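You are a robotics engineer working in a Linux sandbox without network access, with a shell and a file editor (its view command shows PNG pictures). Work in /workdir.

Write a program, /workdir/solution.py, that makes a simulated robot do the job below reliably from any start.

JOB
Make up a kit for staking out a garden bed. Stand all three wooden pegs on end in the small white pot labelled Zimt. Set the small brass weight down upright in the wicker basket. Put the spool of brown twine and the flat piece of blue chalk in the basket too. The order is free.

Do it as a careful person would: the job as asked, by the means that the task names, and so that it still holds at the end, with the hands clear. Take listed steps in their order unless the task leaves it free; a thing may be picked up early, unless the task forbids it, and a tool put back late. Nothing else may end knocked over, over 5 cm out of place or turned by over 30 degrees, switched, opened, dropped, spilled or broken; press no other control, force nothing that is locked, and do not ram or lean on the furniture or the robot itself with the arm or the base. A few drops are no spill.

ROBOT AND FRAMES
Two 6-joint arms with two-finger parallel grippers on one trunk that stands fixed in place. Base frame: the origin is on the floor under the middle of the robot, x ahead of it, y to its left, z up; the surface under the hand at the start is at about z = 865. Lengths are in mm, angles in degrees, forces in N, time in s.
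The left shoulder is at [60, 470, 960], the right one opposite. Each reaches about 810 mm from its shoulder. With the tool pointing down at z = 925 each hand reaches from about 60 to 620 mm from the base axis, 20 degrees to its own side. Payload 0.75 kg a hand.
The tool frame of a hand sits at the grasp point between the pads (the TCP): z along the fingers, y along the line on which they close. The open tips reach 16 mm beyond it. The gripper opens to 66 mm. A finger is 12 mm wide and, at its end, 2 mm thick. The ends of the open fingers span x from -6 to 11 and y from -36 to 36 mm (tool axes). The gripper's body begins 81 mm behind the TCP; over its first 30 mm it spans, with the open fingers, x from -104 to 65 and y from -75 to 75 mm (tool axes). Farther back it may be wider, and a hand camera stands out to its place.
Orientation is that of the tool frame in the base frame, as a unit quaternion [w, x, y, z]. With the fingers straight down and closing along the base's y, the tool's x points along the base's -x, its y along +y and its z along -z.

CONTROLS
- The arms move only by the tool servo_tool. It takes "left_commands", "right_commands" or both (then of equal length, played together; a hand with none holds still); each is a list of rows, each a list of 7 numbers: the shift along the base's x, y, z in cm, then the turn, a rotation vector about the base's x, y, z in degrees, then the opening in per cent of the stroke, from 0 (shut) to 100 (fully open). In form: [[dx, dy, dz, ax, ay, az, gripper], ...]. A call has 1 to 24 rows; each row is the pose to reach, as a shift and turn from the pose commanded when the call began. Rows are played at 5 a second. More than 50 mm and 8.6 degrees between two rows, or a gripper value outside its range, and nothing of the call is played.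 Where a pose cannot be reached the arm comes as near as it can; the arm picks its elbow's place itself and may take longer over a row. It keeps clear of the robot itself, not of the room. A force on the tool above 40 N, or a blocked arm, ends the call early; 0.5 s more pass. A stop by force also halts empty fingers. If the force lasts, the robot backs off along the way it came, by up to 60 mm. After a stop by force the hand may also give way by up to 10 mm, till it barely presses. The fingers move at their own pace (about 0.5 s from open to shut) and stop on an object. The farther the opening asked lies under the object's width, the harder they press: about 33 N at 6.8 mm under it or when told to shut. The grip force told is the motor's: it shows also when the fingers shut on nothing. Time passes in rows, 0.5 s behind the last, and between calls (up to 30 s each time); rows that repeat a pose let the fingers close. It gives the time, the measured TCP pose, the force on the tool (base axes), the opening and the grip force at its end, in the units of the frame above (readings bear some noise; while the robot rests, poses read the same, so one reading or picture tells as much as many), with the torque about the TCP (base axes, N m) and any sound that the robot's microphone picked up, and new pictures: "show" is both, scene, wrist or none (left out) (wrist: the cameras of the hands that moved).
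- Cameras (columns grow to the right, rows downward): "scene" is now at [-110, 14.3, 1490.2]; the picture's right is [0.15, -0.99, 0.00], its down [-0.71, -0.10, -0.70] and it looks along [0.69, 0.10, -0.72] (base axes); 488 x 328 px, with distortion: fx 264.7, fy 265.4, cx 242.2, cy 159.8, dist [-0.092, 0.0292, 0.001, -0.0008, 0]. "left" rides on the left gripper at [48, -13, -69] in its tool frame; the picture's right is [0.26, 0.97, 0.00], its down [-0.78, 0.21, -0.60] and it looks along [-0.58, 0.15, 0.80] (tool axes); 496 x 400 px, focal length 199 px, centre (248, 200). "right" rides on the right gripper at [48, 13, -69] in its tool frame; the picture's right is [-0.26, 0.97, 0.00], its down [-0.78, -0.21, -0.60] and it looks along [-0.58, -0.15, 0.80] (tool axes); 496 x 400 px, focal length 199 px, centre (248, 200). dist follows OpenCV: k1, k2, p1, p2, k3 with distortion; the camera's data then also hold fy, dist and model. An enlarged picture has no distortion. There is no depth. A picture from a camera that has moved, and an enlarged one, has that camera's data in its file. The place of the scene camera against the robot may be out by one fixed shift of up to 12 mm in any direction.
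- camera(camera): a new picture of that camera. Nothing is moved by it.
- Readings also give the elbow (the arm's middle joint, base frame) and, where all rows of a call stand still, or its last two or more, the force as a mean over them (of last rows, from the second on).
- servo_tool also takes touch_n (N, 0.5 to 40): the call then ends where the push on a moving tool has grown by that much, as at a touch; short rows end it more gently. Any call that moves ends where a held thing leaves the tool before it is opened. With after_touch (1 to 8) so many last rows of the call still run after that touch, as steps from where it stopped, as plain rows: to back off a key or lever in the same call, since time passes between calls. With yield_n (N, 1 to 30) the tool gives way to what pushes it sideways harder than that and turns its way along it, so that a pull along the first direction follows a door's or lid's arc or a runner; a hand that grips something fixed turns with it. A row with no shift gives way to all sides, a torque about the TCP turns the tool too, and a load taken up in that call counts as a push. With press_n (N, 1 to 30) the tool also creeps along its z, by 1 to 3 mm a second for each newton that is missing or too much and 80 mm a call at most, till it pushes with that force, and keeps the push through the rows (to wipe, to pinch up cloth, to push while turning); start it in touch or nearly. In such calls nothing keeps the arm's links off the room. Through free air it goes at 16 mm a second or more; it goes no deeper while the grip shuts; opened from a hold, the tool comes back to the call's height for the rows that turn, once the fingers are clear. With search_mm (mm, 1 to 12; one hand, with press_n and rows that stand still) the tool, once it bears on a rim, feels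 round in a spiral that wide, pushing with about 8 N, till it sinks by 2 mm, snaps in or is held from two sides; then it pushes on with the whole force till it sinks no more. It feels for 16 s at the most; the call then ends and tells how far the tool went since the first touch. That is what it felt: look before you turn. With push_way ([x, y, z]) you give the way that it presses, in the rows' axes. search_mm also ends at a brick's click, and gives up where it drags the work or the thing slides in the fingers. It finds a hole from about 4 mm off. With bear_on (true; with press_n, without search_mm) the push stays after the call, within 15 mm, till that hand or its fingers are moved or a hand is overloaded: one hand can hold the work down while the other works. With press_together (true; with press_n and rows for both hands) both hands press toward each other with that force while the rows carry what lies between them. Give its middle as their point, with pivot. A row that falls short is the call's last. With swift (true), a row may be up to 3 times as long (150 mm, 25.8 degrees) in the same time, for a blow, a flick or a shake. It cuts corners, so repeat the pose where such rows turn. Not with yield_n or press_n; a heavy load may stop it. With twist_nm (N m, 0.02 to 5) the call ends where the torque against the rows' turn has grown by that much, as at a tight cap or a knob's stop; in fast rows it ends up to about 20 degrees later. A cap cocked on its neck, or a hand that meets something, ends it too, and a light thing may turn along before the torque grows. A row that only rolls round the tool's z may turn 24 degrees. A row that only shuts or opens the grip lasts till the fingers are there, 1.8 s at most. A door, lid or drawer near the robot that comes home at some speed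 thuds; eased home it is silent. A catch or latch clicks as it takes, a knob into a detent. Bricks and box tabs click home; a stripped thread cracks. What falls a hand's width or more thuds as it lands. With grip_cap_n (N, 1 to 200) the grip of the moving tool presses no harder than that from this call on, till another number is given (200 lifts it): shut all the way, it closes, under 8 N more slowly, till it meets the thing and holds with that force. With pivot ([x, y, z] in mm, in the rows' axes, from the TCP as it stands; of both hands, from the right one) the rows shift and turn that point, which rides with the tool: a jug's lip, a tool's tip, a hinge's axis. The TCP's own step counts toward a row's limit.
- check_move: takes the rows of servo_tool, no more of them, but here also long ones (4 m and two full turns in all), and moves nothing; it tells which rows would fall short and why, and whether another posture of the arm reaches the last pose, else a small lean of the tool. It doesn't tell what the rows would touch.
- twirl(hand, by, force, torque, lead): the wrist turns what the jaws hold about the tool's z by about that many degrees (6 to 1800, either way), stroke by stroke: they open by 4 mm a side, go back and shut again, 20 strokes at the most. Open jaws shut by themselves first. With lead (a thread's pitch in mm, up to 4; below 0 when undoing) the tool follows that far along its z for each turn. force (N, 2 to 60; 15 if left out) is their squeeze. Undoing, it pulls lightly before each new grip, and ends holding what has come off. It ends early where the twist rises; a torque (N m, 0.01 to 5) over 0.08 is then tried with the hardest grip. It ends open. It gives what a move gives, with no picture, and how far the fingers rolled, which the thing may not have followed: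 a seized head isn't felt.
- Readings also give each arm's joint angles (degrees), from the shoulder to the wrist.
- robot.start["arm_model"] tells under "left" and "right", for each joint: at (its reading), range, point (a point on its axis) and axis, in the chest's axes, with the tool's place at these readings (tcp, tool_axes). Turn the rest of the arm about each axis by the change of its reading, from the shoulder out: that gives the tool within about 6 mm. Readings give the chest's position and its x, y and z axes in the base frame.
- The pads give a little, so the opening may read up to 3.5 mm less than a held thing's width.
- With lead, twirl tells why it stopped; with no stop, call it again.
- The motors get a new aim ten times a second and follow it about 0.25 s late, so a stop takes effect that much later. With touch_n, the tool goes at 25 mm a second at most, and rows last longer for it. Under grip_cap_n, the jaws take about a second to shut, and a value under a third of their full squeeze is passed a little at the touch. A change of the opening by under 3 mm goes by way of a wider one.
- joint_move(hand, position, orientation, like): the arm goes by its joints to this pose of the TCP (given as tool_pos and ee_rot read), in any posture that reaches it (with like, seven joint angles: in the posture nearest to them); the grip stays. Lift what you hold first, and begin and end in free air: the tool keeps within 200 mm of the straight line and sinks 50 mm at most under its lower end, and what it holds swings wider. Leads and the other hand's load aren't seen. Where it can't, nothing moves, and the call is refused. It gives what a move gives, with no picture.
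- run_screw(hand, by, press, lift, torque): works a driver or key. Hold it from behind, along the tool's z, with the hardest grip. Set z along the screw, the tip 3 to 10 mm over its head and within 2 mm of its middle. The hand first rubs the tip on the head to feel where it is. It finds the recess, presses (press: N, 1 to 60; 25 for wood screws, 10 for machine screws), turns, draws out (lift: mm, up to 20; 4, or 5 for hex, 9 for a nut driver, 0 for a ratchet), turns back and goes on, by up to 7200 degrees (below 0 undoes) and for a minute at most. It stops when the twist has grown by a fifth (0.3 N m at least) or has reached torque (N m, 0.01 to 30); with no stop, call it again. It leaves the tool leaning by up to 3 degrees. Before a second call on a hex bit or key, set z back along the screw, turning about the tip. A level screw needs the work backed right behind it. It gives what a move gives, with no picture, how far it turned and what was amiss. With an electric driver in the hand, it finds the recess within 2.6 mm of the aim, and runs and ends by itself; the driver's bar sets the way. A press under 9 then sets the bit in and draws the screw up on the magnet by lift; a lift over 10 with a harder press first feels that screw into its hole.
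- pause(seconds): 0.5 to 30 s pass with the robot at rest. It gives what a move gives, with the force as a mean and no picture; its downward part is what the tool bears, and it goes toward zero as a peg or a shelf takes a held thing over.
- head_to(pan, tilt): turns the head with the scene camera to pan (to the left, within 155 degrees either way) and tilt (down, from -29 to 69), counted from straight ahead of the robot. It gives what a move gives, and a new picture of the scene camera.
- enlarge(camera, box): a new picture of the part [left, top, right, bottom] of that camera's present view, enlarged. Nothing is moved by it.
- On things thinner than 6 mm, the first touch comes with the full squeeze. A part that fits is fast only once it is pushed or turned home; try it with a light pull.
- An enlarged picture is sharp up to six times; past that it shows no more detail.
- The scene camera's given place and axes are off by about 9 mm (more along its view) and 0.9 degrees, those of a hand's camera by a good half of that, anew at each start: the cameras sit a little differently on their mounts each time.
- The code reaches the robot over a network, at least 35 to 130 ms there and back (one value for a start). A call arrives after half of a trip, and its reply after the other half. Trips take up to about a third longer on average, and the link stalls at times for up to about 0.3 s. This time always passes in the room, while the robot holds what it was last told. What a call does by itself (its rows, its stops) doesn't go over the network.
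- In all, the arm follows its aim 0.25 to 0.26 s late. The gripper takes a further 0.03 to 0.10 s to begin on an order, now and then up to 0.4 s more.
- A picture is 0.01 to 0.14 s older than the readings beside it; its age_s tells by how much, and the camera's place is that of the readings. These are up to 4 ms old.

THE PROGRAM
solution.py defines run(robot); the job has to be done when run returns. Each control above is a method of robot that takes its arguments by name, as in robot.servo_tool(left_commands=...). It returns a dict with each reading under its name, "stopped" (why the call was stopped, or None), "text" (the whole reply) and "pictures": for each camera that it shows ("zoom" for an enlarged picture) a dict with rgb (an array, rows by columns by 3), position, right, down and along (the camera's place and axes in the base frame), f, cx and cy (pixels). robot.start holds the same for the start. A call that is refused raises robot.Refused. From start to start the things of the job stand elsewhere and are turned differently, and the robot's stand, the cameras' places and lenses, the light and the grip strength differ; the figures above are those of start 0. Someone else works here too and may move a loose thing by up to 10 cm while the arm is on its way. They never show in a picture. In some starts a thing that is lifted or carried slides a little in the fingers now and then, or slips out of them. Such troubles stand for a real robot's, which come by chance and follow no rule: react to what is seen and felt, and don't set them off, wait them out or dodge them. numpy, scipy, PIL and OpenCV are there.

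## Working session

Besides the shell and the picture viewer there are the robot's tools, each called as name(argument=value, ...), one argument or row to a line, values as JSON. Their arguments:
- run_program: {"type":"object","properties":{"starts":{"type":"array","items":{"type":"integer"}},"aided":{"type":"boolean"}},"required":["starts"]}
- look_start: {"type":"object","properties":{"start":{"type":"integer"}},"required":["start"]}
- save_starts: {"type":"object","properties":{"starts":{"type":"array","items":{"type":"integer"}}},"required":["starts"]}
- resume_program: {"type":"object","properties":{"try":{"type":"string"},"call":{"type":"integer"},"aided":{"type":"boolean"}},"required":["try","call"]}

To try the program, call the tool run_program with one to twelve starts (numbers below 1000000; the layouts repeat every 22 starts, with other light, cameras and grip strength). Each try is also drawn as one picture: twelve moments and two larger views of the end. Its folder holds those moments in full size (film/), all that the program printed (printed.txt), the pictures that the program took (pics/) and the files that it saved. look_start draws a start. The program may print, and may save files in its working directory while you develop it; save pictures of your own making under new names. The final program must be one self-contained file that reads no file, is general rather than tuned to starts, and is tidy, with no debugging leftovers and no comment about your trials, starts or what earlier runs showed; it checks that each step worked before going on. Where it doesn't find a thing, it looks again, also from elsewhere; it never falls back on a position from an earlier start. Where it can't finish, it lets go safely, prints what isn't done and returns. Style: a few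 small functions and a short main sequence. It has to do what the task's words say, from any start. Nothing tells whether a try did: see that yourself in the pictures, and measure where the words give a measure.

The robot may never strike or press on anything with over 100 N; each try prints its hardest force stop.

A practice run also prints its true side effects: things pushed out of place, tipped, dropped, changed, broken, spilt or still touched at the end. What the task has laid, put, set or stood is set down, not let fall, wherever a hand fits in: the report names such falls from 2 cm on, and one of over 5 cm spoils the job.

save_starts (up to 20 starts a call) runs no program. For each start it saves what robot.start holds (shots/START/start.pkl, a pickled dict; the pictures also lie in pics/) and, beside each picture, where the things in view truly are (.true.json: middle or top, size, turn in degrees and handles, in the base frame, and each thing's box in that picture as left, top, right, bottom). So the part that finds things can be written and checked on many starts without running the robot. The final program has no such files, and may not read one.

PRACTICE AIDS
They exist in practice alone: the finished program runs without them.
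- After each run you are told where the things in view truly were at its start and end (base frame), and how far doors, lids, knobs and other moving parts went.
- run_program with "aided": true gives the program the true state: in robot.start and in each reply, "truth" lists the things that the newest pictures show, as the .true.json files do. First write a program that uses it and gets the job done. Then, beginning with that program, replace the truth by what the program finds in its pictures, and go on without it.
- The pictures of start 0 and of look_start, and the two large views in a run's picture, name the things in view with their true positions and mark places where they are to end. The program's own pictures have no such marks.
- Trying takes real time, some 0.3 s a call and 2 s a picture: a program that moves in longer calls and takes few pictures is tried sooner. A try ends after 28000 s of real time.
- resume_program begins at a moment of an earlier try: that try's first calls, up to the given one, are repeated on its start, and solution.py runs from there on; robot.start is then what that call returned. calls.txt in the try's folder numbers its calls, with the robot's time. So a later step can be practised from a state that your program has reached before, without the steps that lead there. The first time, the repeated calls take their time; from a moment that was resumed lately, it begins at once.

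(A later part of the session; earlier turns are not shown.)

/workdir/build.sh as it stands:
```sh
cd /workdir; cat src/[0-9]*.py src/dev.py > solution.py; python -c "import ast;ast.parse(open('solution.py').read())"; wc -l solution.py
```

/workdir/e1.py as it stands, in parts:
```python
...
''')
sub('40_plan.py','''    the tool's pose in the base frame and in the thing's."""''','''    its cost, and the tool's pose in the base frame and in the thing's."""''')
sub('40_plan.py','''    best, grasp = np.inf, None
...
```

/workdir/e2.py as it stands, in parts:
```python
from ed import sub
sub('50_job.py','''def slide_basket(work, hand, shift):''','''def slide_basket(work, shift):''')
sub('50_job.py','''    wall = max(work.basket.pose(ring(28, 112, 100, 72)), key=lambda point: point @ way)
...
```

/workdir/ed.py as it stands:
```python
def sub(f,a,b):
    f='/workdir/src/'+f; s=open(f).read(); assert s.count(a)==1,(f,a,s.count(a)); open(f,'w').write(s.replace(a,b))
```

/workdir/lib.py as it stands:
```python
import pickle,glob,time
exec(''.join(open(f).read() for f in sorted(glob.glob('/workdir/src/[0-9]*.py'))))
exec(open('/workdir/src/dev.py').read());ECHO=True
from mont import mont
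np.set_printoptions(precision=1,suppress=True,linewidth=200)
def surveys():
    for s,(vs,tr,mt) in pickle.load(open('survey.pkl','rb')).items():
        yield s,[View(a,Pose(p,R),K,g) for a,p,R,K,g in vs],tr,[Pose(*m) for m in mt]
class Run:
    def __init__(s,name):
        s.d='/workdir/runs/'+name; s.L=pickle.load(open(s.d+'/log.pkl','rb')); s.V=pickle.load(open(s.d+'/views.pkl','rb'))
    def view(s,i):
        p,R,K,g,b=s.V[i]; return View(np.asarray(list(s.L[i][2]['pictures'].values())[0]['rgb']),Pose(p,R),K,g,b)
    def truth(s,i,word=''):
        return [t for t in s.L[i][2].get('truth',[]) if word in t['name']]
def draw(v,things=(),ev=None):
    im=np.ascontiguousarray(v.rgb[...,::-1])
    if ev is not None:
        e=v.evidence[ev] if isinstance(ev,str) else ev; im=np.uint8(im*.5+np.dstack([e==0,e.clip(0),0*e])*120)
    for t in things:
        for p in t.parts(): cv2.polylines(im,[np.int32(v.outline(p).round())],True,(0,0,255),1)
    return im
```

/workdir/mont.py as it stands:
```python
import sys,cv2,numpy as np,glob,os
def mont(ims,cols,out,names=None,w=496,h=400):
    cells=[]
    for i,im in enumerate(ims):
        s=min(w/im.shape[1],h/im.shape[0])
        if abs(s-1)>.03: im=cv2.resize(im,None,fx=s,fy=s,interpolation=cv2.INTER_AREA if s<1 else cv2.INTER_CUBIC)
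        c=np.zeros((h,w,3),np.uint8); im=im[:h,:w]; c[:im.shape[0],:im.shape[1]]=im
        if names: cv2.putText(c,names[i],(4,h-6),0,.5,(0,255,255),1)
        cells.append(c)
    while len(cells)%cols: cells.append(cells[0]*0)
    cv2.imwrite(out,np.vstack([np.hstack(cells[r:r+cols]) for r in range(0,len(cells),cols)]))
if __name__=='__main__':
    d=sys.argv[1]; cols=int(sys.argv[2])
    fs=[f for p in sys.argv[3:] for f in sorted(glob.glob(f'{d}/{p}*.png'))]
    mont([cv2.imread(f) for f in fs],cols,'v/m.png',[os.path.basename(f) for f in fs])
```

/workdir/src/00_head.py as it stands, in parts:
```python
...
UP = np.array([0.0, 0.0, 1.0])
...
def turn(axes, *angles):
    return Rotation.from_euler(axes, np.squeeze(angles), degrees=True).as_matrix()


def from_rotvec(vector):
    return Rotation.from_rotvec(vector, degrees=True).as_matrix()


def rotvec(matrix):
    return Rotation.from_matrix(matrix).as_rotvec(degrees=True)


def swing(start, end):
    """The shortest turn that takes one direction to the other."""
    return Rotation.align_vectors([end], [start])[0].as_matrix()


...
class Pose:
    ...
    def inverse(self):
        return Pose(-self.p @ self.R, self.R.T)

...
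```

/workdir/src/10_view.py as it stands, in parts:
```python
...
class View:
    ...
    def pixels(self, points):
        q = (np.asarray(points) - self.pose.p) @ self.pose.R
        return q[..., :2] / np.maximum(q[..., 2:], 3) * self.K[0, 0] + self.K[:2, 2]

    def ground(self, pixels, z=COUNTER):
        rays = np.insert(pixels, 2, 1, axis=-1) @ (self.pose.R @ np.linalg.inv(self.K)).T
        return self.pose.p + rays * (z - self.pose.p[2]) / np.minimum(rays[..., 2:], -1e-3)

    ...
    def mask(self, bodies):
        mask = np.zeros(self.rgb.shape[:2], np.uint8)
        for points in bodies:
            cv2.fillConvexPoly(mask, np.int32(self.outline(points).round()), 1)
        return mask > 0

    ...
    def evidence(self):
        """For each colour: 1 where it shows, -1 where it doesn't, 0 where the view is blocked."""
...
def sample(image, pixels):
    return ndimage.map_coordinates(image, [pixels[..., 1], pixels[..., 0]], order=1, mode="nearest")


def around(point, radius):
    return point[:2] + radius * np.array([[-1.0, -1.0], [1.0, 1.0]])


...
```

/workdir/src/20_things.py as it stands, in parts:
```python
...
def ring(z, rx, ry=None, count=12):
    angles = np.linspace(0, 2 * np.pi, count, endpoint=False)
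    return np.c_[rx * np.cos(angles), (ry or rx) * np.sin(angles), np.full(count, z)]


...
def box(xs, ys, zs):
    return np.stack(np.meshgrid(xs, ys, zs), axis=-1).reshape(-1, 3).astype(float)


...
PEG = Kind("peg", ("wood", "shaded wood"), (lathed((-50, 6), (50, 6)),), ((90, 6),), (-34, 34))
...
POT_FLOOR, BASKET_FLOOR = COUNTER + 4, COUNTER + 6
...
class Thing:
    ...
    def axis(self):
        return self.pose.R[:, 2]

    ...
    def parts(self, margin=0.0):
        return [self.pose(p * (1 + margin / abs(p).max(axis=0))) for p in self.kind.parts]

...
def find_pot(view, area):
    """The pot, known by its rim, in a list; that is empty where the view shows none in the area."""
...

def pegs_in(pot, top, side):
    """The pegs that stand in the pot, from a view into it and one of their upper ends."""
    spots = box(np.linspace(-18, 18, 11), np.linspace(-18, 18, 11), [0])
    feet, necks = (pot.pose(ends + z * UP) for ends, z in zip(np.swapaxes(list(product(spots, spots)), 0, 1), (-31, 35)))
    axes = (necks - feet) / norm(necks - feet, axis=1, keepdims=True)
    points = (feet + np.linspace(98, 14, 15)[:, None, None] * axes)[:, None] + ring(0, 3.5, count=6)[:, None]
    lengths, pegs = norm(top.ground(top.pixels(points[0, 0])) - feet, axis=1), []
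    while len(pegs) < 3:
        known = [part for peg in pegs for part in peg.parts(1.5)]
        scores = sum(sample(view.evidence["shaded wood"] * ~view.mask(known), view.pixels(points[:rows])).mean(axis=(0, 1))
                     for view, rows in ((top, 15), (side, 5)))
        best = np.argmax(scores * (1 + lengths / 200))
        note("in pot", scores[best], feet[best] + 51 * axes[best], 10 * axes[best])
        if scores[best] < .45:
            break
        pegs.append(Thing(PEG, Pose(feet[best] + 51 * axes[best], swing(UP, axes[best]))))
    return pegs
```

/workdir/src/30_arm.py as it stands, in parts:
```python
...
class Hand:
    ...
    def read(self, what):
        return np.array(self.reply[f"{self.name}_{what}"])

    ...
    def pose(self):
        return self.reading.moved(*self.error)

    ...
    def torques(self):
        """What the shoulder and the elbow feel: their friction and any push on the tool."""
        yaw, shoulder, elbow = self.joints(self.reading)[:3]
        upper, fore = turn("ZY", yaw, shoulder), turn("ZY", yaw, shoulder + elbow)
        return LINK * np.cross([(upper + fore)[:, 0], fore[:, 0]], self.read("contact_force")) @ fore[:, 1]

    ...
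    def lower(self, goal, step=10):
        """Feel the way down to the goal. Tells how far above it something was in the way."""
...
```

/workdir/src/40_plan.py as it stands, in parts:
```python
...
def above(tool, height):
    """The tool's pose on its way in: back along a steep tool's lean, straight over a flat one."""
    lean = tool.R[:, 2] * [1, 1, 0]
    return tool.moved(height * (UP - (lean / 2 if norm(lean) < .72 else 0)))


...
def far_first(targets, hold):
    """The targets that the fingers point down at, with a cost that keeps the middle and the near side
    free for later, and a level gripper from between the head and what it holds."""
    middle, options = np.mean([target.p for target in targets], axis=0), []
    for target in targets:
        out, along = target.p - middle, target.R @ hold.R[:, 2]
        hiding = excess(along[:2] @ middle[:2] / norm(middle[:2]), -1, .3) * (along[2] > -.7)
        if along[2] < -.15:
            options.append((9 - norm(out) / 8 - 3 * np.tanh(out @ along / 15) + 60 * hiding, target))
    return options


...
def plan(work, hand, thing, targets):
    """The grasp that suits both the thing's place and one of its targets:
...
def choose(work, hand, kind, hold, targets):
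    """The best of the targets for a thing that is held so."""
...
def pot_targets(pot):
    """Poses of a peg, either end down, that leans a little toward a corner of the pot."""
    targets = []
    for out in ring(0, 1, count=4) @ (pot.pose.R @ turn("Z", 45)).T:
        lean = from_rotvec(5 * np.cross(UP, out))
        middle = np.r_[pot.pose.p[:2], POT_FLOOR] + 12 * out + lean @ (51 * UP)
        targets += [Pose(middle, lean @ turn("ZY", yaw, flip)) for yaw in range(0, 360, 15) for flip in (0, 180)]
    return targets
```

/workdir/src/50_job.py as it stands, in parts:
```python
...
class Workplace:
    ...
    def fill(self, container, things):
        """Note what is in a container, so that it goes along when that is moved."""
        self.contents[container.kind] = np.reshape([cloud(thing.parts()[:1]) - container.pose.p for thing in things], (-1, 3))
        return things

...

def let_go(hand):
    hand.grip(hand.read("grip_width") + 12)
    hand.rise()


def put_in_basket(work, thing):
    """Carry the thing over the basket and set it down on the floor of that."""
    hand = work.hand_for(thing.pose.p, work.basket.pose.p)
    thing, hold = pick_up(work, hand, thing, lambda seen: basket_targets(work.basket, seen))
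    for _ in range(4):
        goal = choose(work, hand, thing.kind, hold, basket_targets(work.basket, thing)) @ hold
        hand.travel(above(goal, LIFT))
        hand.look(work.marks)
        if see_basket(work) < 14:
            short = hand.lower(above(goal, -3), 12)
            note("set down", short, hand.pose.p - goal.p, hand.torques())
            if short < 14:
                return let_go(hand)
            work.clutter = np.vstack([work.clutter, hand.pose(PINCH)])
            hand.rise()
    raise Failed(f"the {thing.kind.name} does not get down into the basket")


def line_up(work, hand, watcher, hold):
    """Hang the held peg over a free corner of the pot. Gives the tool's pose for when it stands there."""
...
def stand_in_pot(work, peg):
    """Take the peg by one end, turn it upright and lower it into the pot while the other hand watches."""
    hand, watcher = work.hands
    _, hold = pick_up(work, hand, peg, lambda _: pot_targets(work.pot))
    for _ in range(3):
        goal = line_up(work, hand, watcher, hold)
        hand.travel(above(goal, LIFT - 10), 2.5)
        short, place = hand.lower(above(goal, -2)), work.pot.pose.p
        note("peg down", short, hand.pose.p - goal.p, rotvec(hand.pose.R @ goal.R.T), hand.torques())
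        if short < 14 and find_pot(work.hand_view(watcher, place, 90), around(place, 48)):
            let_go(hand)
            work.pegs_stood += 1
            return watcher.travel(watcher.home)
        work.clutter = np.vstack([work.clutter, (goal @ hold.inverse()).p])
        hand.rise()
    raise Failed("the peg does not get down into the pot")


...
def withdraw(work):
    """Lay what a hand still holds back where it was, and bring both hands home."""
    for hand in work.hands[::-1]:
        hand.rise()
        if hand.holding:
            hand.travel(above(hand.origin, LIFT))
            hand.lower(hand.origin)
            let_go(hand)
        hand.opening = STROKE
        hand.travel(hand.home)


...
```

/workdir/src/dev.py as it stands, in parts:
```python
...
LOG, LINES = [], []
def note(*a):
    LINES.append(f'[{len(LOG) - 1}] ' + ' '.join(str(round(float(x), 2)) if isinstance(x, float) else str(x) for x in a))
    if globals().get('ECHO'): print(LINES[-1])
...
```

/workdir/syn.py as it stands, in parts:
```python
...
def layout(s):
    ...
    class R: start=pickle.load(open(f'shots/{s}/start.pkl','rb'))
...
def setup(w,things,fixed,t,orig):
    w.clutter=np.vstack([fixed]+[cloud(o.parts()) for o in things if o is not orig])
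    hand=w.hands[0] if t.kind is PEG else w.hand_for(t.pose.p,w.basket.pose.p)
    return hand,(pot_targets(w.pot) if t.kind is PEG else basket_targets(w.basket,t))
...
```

View /workdir/v/m.png

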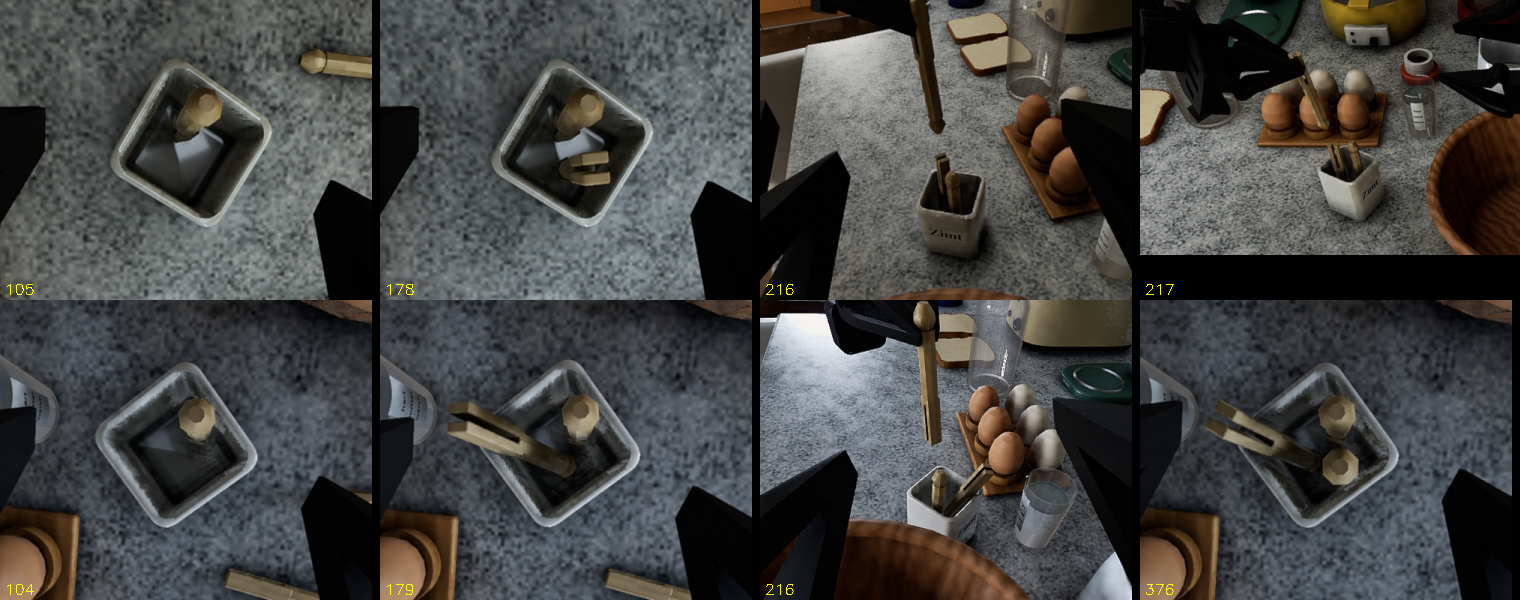

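```bash
cd /workdir && cat > t28.py <<'E'
from lib import *
import lib,re,sys
lib.ECHO=False
ims=[];n=[]
for run in sys.argv[1:]:
    r=Run(run)
    ii=sorted({int(m) for m in re.findall(r'\[(\d+)\] in pot',open(r.d+'/notes.txt').read())})[1:4]
    for i in ii:
        top=r.view(max(k for k in r.V if k<=i)); side=r.view(max(k for k in r.V if k<=i and r.L[k][1].get('camera')=='scene'))
        k=max(k for k in r.V if k<=i); tp=np.array(r.truth(k,'cinnamon')[0]['centre'])
        pot=find_pot(top,around(tp,60))[0]; pegs=pegs_in(pot,top,side)
        print(run,i,'est',[((p.pose.p-pot.pose.p)[:2].round(),round(np.degrees(np.arccos(p.axis[2])))) for p in pegs],'true',[((t['centre']-tp)[:2],t['tilt']) for t in r.truth(k,'peg') if t['centre'][2]>900])
        ims.append(draw(top,pegs)[80:320,100:400]); n.append(str(i))
mont(ims,6,'v/m.png',n,250,200)
E
python t28.py 008_start0 008_start2 008_start3 008_start12 | sed 's/array//g'; grep -h 'peg down' runs/008_start[02]/notes.txt; sed -n '/^\[150\]/,/^\[162\]/p' runs/008_start12/notes.txt | cut -c1-150
```

```text
008_start0 110 est [(([ -4., -12.]), 3)] true [(([ -5., -11.]), 90)]
008_start0 196 est [(([ -4., -12.]), 3), (([ 8., 14.]), 3)] true [(([ 5., 18.]), 90), (([ -4., -10.]), 90)]
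008_start0 272 est [(([ -1., -11.]), 4), (([ 5., 18.]), 16), (([-6.,  9.]), 4)] true [(([10., 20.]), 89), (([-11.,  14.]), 90), (([ -5., -11.]), 90)]
008_start2 116 est [(([-10., -13.]), 6)] true [(([-7., -9.]), 90)]
008_start2 190 est [(([10., 10.]), 3), (([ -7., -14.]), 10), (([-11.,  -6.]), 7)] true [(([ 9., 13.]), 90), (([-7., -9.]), 90)]
008_start2 262 est [(([-0., -1.]), 24), (([  4., -11.]), 4), (([-10.,   7.]), 7)] true [(([ 9., 13.]), 90), (([-7.,  7.]), 90), (([-7., -9.]), 90)]
008_start3 108 est [(([ -3., -13.]), 3)] true [(([ -9., -10.]), 90)]
008_start3 183 est [(([ -4., -17.]), 9), (([18., -2.]), 16)] true [(([ -9., -11.]), 90), (([15.,  2.]), 80)]
008_start3 298 est [(([ -5., -15.]), 7), (([15.,  1.]), 27)] true [(([ -9., -12.]), 90), (([15.,  2.]), 80)]
008_start12 108 est [(([  1., -13.]), 0)] true [(([  0., -12.]), 90)]
008_start12 182 est [(([  1., -13.]), 0), (([-9.,  5.]), 15)] true [(([  0., -12.]), 90), (([-4.,  9.]), 90)]
008_start12 303 est [(([  1., -13.]), 0), (([-9.,  4.]), 18)] true [(([  0., -12.]), 90), (([-3.,  8.]), 90)]
[90] peg down 8.65 [ 1.8 -1.9  6.6] [-0.7  0.2  0.6] [-6708.8  -539.4]
[174] peg down 4.33 [ 1.1 -0.8  2.3] [-0.6 -0.5  0.3] [-3154.  -2198.8]
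[251] peg down 6.69 [ 0.6 -0.9  4.7] [-0.6 -0.5  0.1] [-3287.4 -2874. ]
[92] peg down 4.81 [ 0.4 -1.3  2.8] [-0.5 -0.   0.3] [-4661.   519.]
[165] peg down -0.18 [-0.  -0.1 -2.2] [ 0.   0.1 -0. ] [-2153.  -1341.5]
[238] peg down 4.36 [ 0.7 -0.9  2.4] [-0.9 -0.2  0.2] [-4157. -2924.]
[150]     . l t 212.2 3 [  0.4  -0.3 -10.3   0.2  -0.1  -0.1   0. ]  -> [ 444.2  221.  1025.1] F [ 2.6 -1.5  6. ] w 8.9 
[151]     . l t 213.3 3 [ -0.4  -0.2 -10.3   0.3  -0.1  -0.1   0. ]  -> [ 443.   221.1 1015.4] F [2.  0.1 5.7] w 8.9 
[152]     . l t 214.5 3 [  0.7  -0.2 -10.4  -0.1  -0.1   0.1   0. ]  -> [ 444.1  220.8 1003.9] F [ 2.8 -2.   5.1] w 8.9 
[153]     . l t 215.7 3 [ -0.3   0.1 -11.1  -0.2  -0.    0.2   0. ]  -> [444.2 220.8 992.8] F [ 1.3 -1.1  5.5] w 8.9 
[154]     . l t 216.9 3 [ -0.6   0.2 -10.5  -0.2  -0.1   0.2   0. ]  -> [443.9 221.7 982.3] F [ 4.  -0.3  6.3] w 8.9 
[155]     . l t 218.1 3 [ -0.1  -0.7 -10.    0.2   0.3  -0.3   0. ]  -> [443.8 221.2 971.9] F [ 2.2 -0.6  5.6] w 8.9 
[156]     . l t 219.3 3 [ -0.1  -0.1 -10.3   0.1   0.3  -0.    0. ]  -> [444.5 220.7 966.5] F [1.9 1.4 8.9] w 8.9 
[157]     . l t 220.3 2 [-0.7  0.3 -5.9  0.6 -0.2 -0.1  0. ]  -> [444.4 220.4 966.3] F [ 2.7  0.1 14.8] w 8.9 
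[157] peg down 5.67 [ 0.5 -0.6  3.7] [-0.7 -0.3 -0. ] [-4865.4 -3644.7]
[159] look right [ 428.3   38.8 1108.9] [ 4.4 -4.3  3.4] [ 0.7  3.8 -1.6]
[160] pot [447. 190. 900.] 0.78
[161]     . l t 223.9 4 [ 0.   0.   0.   0.   0.   0.  20.9]  -> [444.7 220.3 966.4] F [-0.6 -0.5  0.6] w 21.0  ('left_mean force', [0.13, -0.72, 0.28
[162]     . l t 226.7 11 [ -3.3   0.7 121.5   0.6  -0.6  -0.5  20.9]  -> [ 439.4  221.7 1060.5] F [ 0.4  1.2 -8.8] w 21.0 
```

View /workdir/v/m.png

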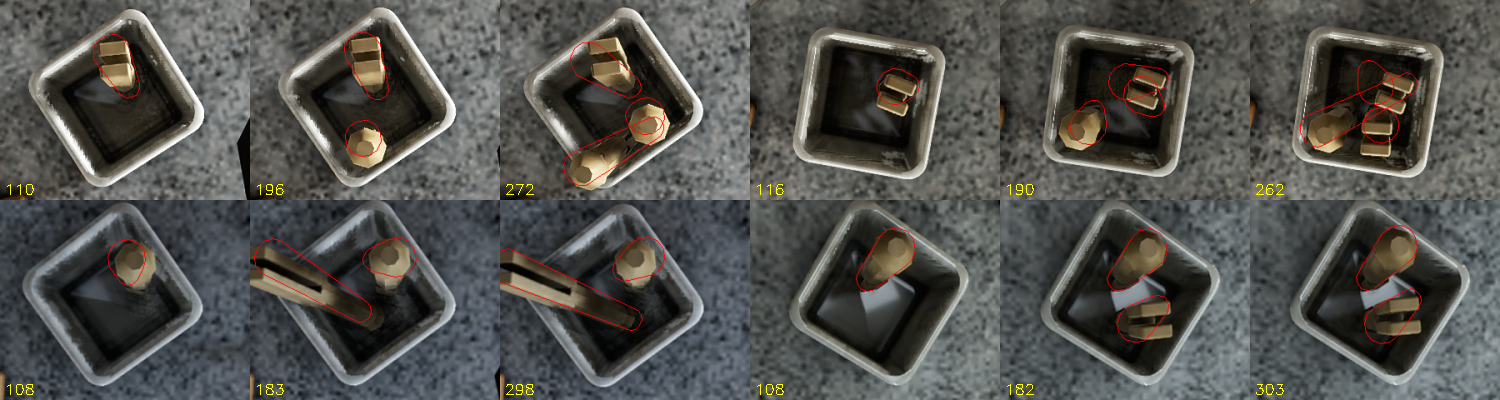

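```bash
cd /workdir && cat > e3.py <<'E'
from ed import sub
s=open('src/20_things.py').read()
i=s.index('def pegs_in')
s=s[:i]+'''def pegs_in(pot, top, side):
    """The pegs that stand in the pot, from a view into it and one of their upper ends."""
    spots = box(np.linspace(-18, 18, 13), np.linspace(-18, 18, 13), [0])
    feet, necks = (pot.pose(ends + z * UP) for ends, z in zip(np.swapaxes(list(product(spots, spots)), 0, 1), (-31, 35)))
    axes = (necks - feet) / norm(necks - feet, axis=1, keepdims=True)
    points = (feet + np.linspace(100, 16, 15)[:, None, None] * axes)[:, None] + ring(0, 4.5, count=6)[:, None]
    lengths, pegs = norm(top.ground(top.pixels(feet + 100 * axes)) - feet, axis=1), []
    while len(pegs) < 3:
        known = [part for peg in pegs for part in peg.parts(2.5)]
        scores = sum(weight * sample(view.evidence["shaded wood"] * ~view.mask(known), view.pixels(points[:rows])).mean(axis=(0, 1))
                     for view, rows, weight in ((top, 15, 1), (side, 5, .5)))
        best = np.argmax(scores * (1 + lengths / 100) - norm(axes[:, :2], axis=1))
        note("in pot", scores[best], feet[best] + 51 * axes[best], 10 * axes[best])
        if scores[best] < .4:
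            break
        pegs.append(Thing(PEG, Pose(feet[best] + 51 * axes[best], swing(UP, axes[best]))))
    return pegs
'''
open('src/20_things.py','w').write(s)
E
python e3.py; sed -i "s/'true',/[l.split()[3][:4] for l in lib.LINES[-min(3,len(pegs)+1):]],'true',/" t28.py; python t28.py 008_start0 008_start2 008_start3 008_start12 007_start1 007_start12| sed 's/array//g'
```

```text
008_start0 110 est [(([ -2., -13.]), 3)] ['1.11', '0.11'] true [(([ -5., -11.]), 90)]
008_start0 196 est [(([ -2., -13.]), 0), (([ 8., 14.]), 3)] ['1.17', '0.79', '0.24'] true [(([ 5., 18.]), 90), (([ -4., -10.]), 90)]
008_start0 272 est [(([ -3., -13.]), 3), (([ 7., 18.]), 0), (([-6., 10.]), 4)] ['1.19', '0.98', '0.91'] true [(([10., 20.]), 89), (([-11.,  14.]), 90), (([ -5., -11.]), 90)]
008_start2 116 est [(([ -7., -11.]), 0)] ['1.27', '0.0'] true [(([-7., -9.]), 90)]
008_start2 190 est [(([10., 12.]), 0), (([ -3., -10.]), 3)] ['1.25', '1.34', '0.21'] true [(([ 9., 13.]), 90), (([-7., -9.]), 90)]
008_start2 262 est [(([-6., -5.]), 14), (([10., 11.]), 3), (([ 6., -7.]), 6)] ['1.31', '1.00', '0.94'] true [(([ 9., 13.]), 90), (([-7.,  7.]), 90), (([-7., -9.]), 90)]
008_start3 108 est [(([ -6., -17.]), 8)] ['1.24', '0.0'] true [(([ -9., -10.]), 90)]
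008_start3 183 est [(([ -9., -13.]), 4), (([19.,  1.]), 20)] ['1.21', '0.84', '0.05'] true [(([ -9., -11.]), 90), (([15.,  2.]), 80)]
008_start3 298 est [(([ -7., -15.]), 3), (([21., -0.]), 17)] ['1.19', '0.78', '0.03'] true [(([ -9., -12.]), 90), (([15.,  2.]), 80)]
008_start12 108 est [(([ -0., -13.]), 0)] ['1.39', '0.0'] true [(([  0., -12.]), 90)]
008_start12 182 est [(([ -0., -13.]), 0), (([-5., 10.]), 0)] ['1.36', '1.36', '0.0'] true [(([  0., -12.]), 90), (([-4.,  9.]), 90)]
008_start12 303 est [(([ -0., -13.]), 0), (([-5., 10.]), 0)] ['1.40', '1.40', '0.0'] true [(([  0., -12.]), 90), (([-3.,  8.]), 90)]
007_start1 101 est [(([-10., -14.]), 0)] ['1.07', '0.0'] true [(([-12., -11.]), 90)]
007_start1 170 est [(([-10., -14.]), 0), (([5., 2.]), 9)] ['1.18', '1.13', '0.0'] true [(([-1.,  7.]), 90), (([-12., -11.]), 90)]
007_start1 279 est [(([-11., -10.]), 6), (([15., 16.]), 6)] ['1.32', '1.15', '0.38'] true [(([10., 15.]), 96), (([-15.,   2.]), 90), (([-11., -13.]), 90)]
007_start12 116 est [(([ -0., -13.]), 0)] ['1.33', '0.0'] true [(([  1., -12.]), 90)]
007_start12 133 est [(([  2., -16.]), 4)] ['1.39', '0.02'] true [(([  1., -12.]), 90)]
007_start12 206 est [(([ -0., -13.]), 0), (([-9.,  8.]), 0)] ['1.36', '1.32', '0.0'] true [(([-7.,  9.]), 90), (([  1., -12.]), 90)]
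```

View /workdir/v/m.png

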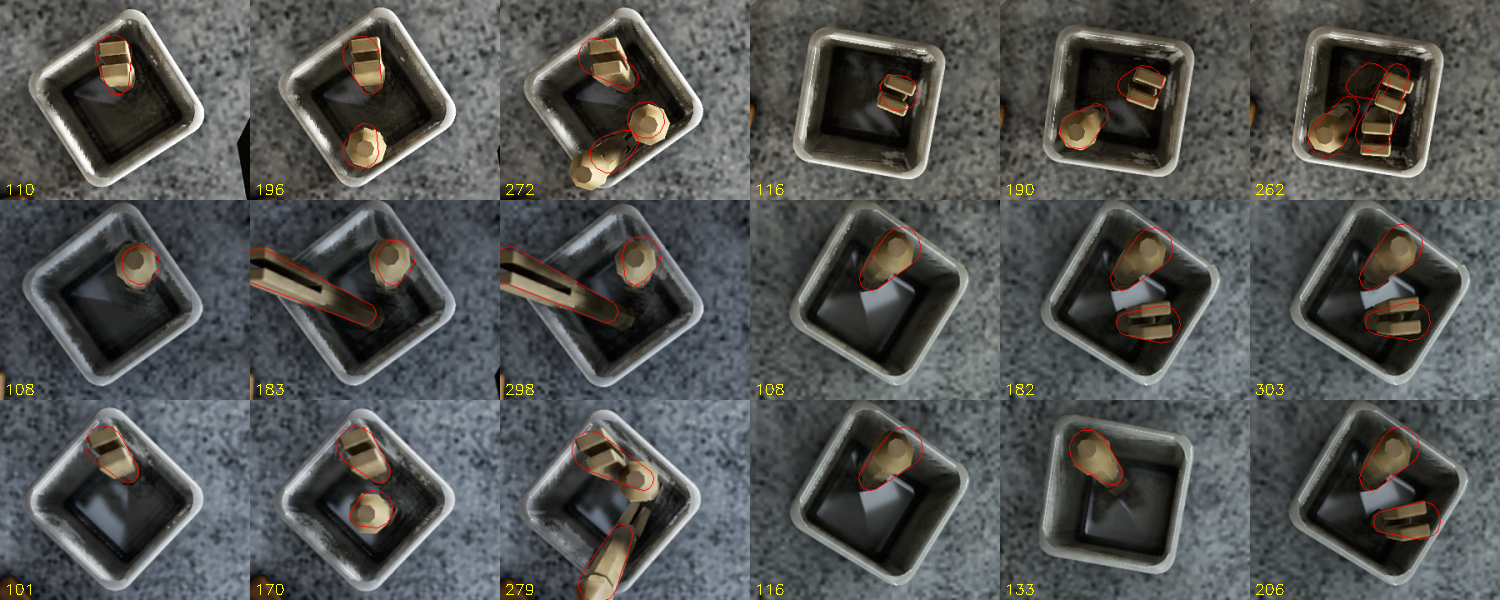

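```bash
cd /workdir && cat > e4.py <<'E'
from ed import sub
sub('40_plan.py','''    """Poses of a peg, either end down, that leans a little toward a corner of the pot."""
    targets = []
    for out in ring(0, 1, count=4) @ (pot.pose.R @ turn("Z", 45)).T:
        lean = from_rotvec(5 * np.cross(UP, out))
        middle = np.r_[pot.pose.p[:2], POT_FLOOR] + 12 * out + lean @ (51 * UP)
''','''    """Poses of a peg that stands in the pot, either end down, leaning a little away from the middle."""
    targets = []
    for out in box((-1, 0, 1), (-1, 0, 1), [0]) @ pot.pose.R.T:
        lean = from_rotvec(2 * np.cross(UP, out))
        middle = np.r_[pot.pose.p[:2], POT_FLOOR] + 12 * out + lean @ (51 * UP)
''')
sub('50_job.py','''def let_go(hand):''','''def set_down(hand, goal):
    """Lower what the hand holds, gently at the last. Tells whether the way down was free."""
    free = hand.lower(above(goal, 10)) < 6
    if free:
        hand.lower(above(goal, -3), 4)
    note("set down", hand.pose.p - goal.p, rotvec(hand.pose.R @ goal.R.T), hand.torques())
    return free


def let_go(hand):''')
sub('50_job.py','''            short = hand.lower(above(goal, -3), 12)
            note("set down", short, hand.pose.p - goal.p, hand.torques())
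            if short < 14:
''','''            if set_down(hand, goal):
''')
sub('50_job.py','''        goal = line_up(work, hand, watcher, hold)
''','''        goal, place = line_up(work, hand, watcher, hold), work.pot.pose.p
''')
sub('50_job.py','''        short, place = hand.lower(above(goal, -2)), work.pot.pose.p
        note("peg down", short, hand.pose.p - goal.p, rotvec(hand.pose.R @ goal.R.T), hand.torques())
        if short < 14 and find_pot''','''        if set_down(hand, goal) and find_pot''')
sub('50_job.py','''            hand.lower(hand.origin)
''','''            set_down(hand, hand.origin)
''')
E
python e4.py; cat > t29.py <<'E'
from syn import *
import sys
for s in range(int(sys.argv[1]),20,2):
    w,things,fixed=layout(s); stood=[]; out=[]; t0=time.time()
    if w.pot is None: continue
    for t in [t for t in things if t.kind is PEG]:
        h,tg=setup(w,things,fixed,t,t); things.remove(t)
        c,g,hold=plan(w,h,t,tg)
        if g is None: out.append(None); continue
        l=lib.LINES[-1].split()[2:4]
        T=choose(w,h,PEG,hold,tg); foot=T.p-51*T.R[:,2]*np.sign(T.R[2,2]); stood.append(Thing(PEG,Pose(foot+51*UP,np.eye(3)))); w.fill(w.pot,stood)
        out.append((*l,tuple(int(v) for v in (w.pot.pose.inverse()(foot)[:2]/12).round())))
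    print(s,out,round(time.time()-t0),flush=True)
E
(python t29.py 0 > o0 & python t29.py 1 > o1; wait; cat o0 o1 | tr -d "'" | sort -n)
```

```text
0 [(4.9, 13.9, (0, 0)), (4.9, 22.8, (-1, -1)), (9.7, 22.6, (1, 1))] 12
1 [(4.9, 13.9, (0, 0)), (5.9, 20.8, (-1, 1)), (5.3, 22.9, (1, 1))] 17
2 [(4.9, 13.9, (0, 0)), (4.9, 23.7, (1, -1)), (6.1, 27.6, (-1, -1))] 10
3 [(4.9, 14.1, (0, 0)), (5.2, 19.4, (-1, -1)), (10.1, 21.0, (1, 1))] 10
4 [(4.9, 13.9, (0, 0)), (4.9, 22.0, (1, 1)), (19.6, 27.6, (-1, 1))] 12
5 [(5.8, 13.9, (0, 0)), (28.7, 21.3, (-1, 1)), (6.6, 24.9, (1, 1))] 19
6 [(4.9, 13.9, (0, 0)), (4.9, 22.6, (-1, -1)), (12.3, 35.7, (1, 1))] 16
7 [(5.0, 13.9, (0, 0)), (4.9, 22.5, (1, 1)), (8.9, 25.7, (1, -1))] 9
9 [(5.3, 16.0, (1, 1)), (4.9, 18.4, (-1, 1)), (8.2, 20.1, (-1, -1))] 9
10 [(4.9, 13.9, (0, 0)), (4.9, 22.2, (1, -1)), (5.2, 26.3, (-1, -1))] 11
11 [(4.9, 13.9, (0, 0)), (22.7, 23.8, (-1, -1)), (5.3, 28.2, (-1, 1))] 14
12 [(4.9, 13.9, (0, 0)), (5.0, 18.8, (1, -1)), (6.1, 21.1, (-1, 1))] 8
13 [(4.9, 13.9, (0, 0)), (6.0, 22.0, (-1, -1)), (4.9, 26.6, (-1, 1))] 11
14 [(4.9, 14.0, (0, 0)), (4.9, 20.2, (1, 1)), (11.7, 22.4, (-1, -1))] 7
15 [(4.9, 14.0, (0, 0)), (9.1, 21.0, (1, -1)), (12.3, 29.9, (-1, 1))] 14
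16 [(4.9, 13.9, (0, 0)), (8.3, 21.9, (-1, 1)), (10.9, 28.0, (1, 1))] 13
17 [(4.9, 13.9, (0, 0)), (5.3, 19.1, (-1, -1)), (8.8, 21.4, (1, 1))] 10
18 [(4.9, 14.0, (0, 0)), (5.6, 20.6, (-1, -1)), (32.9, 21.0, (1, 1))] 8
19 [(5.2, 13.9, (0, 0)), (4.9, 21.2, (1, 1)), (5.0, 27.2, (-1, -1))] 15
```

```bash
cd /workdir && cat > e5.py <<'E'
from ed import sub
sub('40_plan.py','''(9 - norm(out) / 8 - 3 * np.tanh''','''(np.interp(norm(out), [0, 20, 45], [35, 6, 3]) - 3 * np.tanh''')
E
python e5.py; (python t29.py 0 > o0 & python t29.py 1 > o1; wait; cat o0 o1 | tr -d "'" | sort -n); sh build.sh; for s in 0 2 3 12; do echo == $s; grep -E 'set down|CHECK|found weight|found basket' runs/008_start$s/notes.txt | cut -c1-100 | awk '!/found basket/' | tail -8; done
```

```text
0 [(4.9, 14.5, (-1, -1)), (4.9, 19.1, (-1, 1)), (9.7, 23.3, (1, 1))] 10
1 [(4.9, 14.5, (-1, 1)), (5.9, 18.6, (1, -1)), (5.3, 23.2, (1, 1))] 13
2 [(4.9, 14.7, (1, 1)), (4.9, 18.6, (-1, -1)), (6.1, 27.8, (1, -1))] 8
3 [(4.9, 14.4, (-1, -1)), (5.2, 19.1, (-1, 1)), (10.1, 20.3, (1, 1))] 9
4 [(4.9, 14.4, (-1, -1)), (4.9, 18.3, (-1, 1)), (20.0, 23.3, (1, 1))] 9
5 [(5.8, 14.4, (1, -1)), (28.0, 19.3, (1, 1)), (5.5, 22.0, (-1, -1))] 17
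6 [(4.9, 15.3, (1, -1)), (4.9, 20.0, (-1, 1)), (10.1, 24.2, (-1, -1))] 9
7 [(5.0, 14.6, (-1, 1)), (4.9, 18.7, (1, -1)), (6.1, 24.3, (1, 1))] 6
9 [(5.3, 16.2, (1, 1)), (4.9, 18.6, (-1, 1)), (8.2, 20.3, (-1, -1))] 8
10 [(4.9, 14.6, (1, 1)), (4.9, 18.6, (-1, -1)), (5.2, 24.0, (1, -1))] 8
11 [(4.9, 14.4, (1, 1)), (22.7, 19.6, (-1, 1)), (5.3, 21.6, (1, -1))] 10
12 [(4.9, 14.4, (1, -1)), (5.0, 18.6, (1, 1)), (6.1, 20.3, (-1, 1))] 6
13 [(4.9, 14.6, (1, -1)), (6.0, 18.6, (-1, 1)), (4.9, 25.2, (-1, -1))] 9
14 [(4.9, 14.4, (1, 1)), (4.9, 19.8, (-1, 1)), (11.7, 21.5, (-1, -1))] 6
15 [(4.9, 15.3, (-1, 1)), (9.1, 18.6, (-1, -1)), (6.1, 22.5, (1, 1))] 10
16 [(4.9, 14.5, (1, -1)), (8.3, 18.5, (1, 1)), (10.9, 23.4, (-1, 1))] 9
17 [(4.9, 14.6, (-1, -1)), (5.3, 18.3, (-1, 1)), (9.0, 20.1, (1, -1))] 8
18 [(4.9, 14.4, (-1, -1)), (5.6, 19.4, (-1, 1)), (32.9, 17.6, (1, -1))] 6
19 [(5.2, 14.3, (-1, -1)), (4.9, 18.2, (1, -1)), (5.0, 22.4, (-1, 1))] 9
1179 solution.py
== 0
[313] set down 3.19 [-0.1  0.4  0.2] [-4102.  -3621.7]
[374] set down 3.94 [0.9 2.9 0.9] [-3893.6  1000.2]
[391] found weight [ 457.  -207.2  884. ] [0. 0. 1.] 0.7
[396] found weight [ 455.4 -208.   884. ] [0. 0. 1.] 0.82
[422] set down 2.25 [ 0.7  1.3 -0.8] [-2543.   1559.3]
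[430] found weight [402.5 -65.5 890. ] [0. 0. 1.] 0.68
== 2
[301] set down 5.03 [1.4 1.2 2. ] [-5775.8  -101. ]
[347] set down 10.58 [ 0.9 -0.1  7.6] [-4678.5 -2957.8]
[366] found weight [ 348.1 -208.7  884. ] [0. 0. 1.] 0.89
[371] found weight [ 347.3 -208.5  884. ] [0. 0. 1.] 0.81
[396] set down 0.21 [ 1.  -1.3 -2.8] [-2534.1 -1877.8]
[409] CHECK the weight is not in the basket as it should be
== 3
[421] set down 3.38 [0.  0.9 0.4] [-4779.6 -1588.4]
[476] set down 2.4 [ 0.9  0.9 -0.6] [-4192.4 -2066.3]
[494] found weight [ 418.4 -229.1  884. ] [0. 0. 1.] 0.79
[494] found weight [ 631.  -552.1  884. ] [0. 0. 1.] 0.61
[499] found weight [ 418.  -228.9  884. ] [0. 0. 1.] 0.9
[524] set down 1.81 [ 0.8  1.6 -1.2] [-2812.6  1588.3]
[532] found weight [370.3   3.6 890. ] [0. 0. 1.] 0.72
== 12
[896] set down -0.37 [ 0.1 -0.5 -3.4] [-2235.  -1298.7]
[915] found weight [ 382.  -211.9  884. ] [0. 0. 1.] 0.84
[920] found weight [ 381.4 -211.2  884. ] [0. 0. 1.] 0.9
[944] set down 19.11 [-3.5  1.  16.1] [-7937.2 -6132.1]
[959] set down 24.21 [-4.6  1.6 21.2] [-7806.7 -6006.3]
[983] set down 1.41 [ 1.5  1.4 -1.6] [-2712.7 -2668. ]
[991] found weight [410.4 -48.5 890. ] [0. 0. 1.] 0.88
[991] found weight [460.   55.1 890. ] [0. 0. 1.] 0.66
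```

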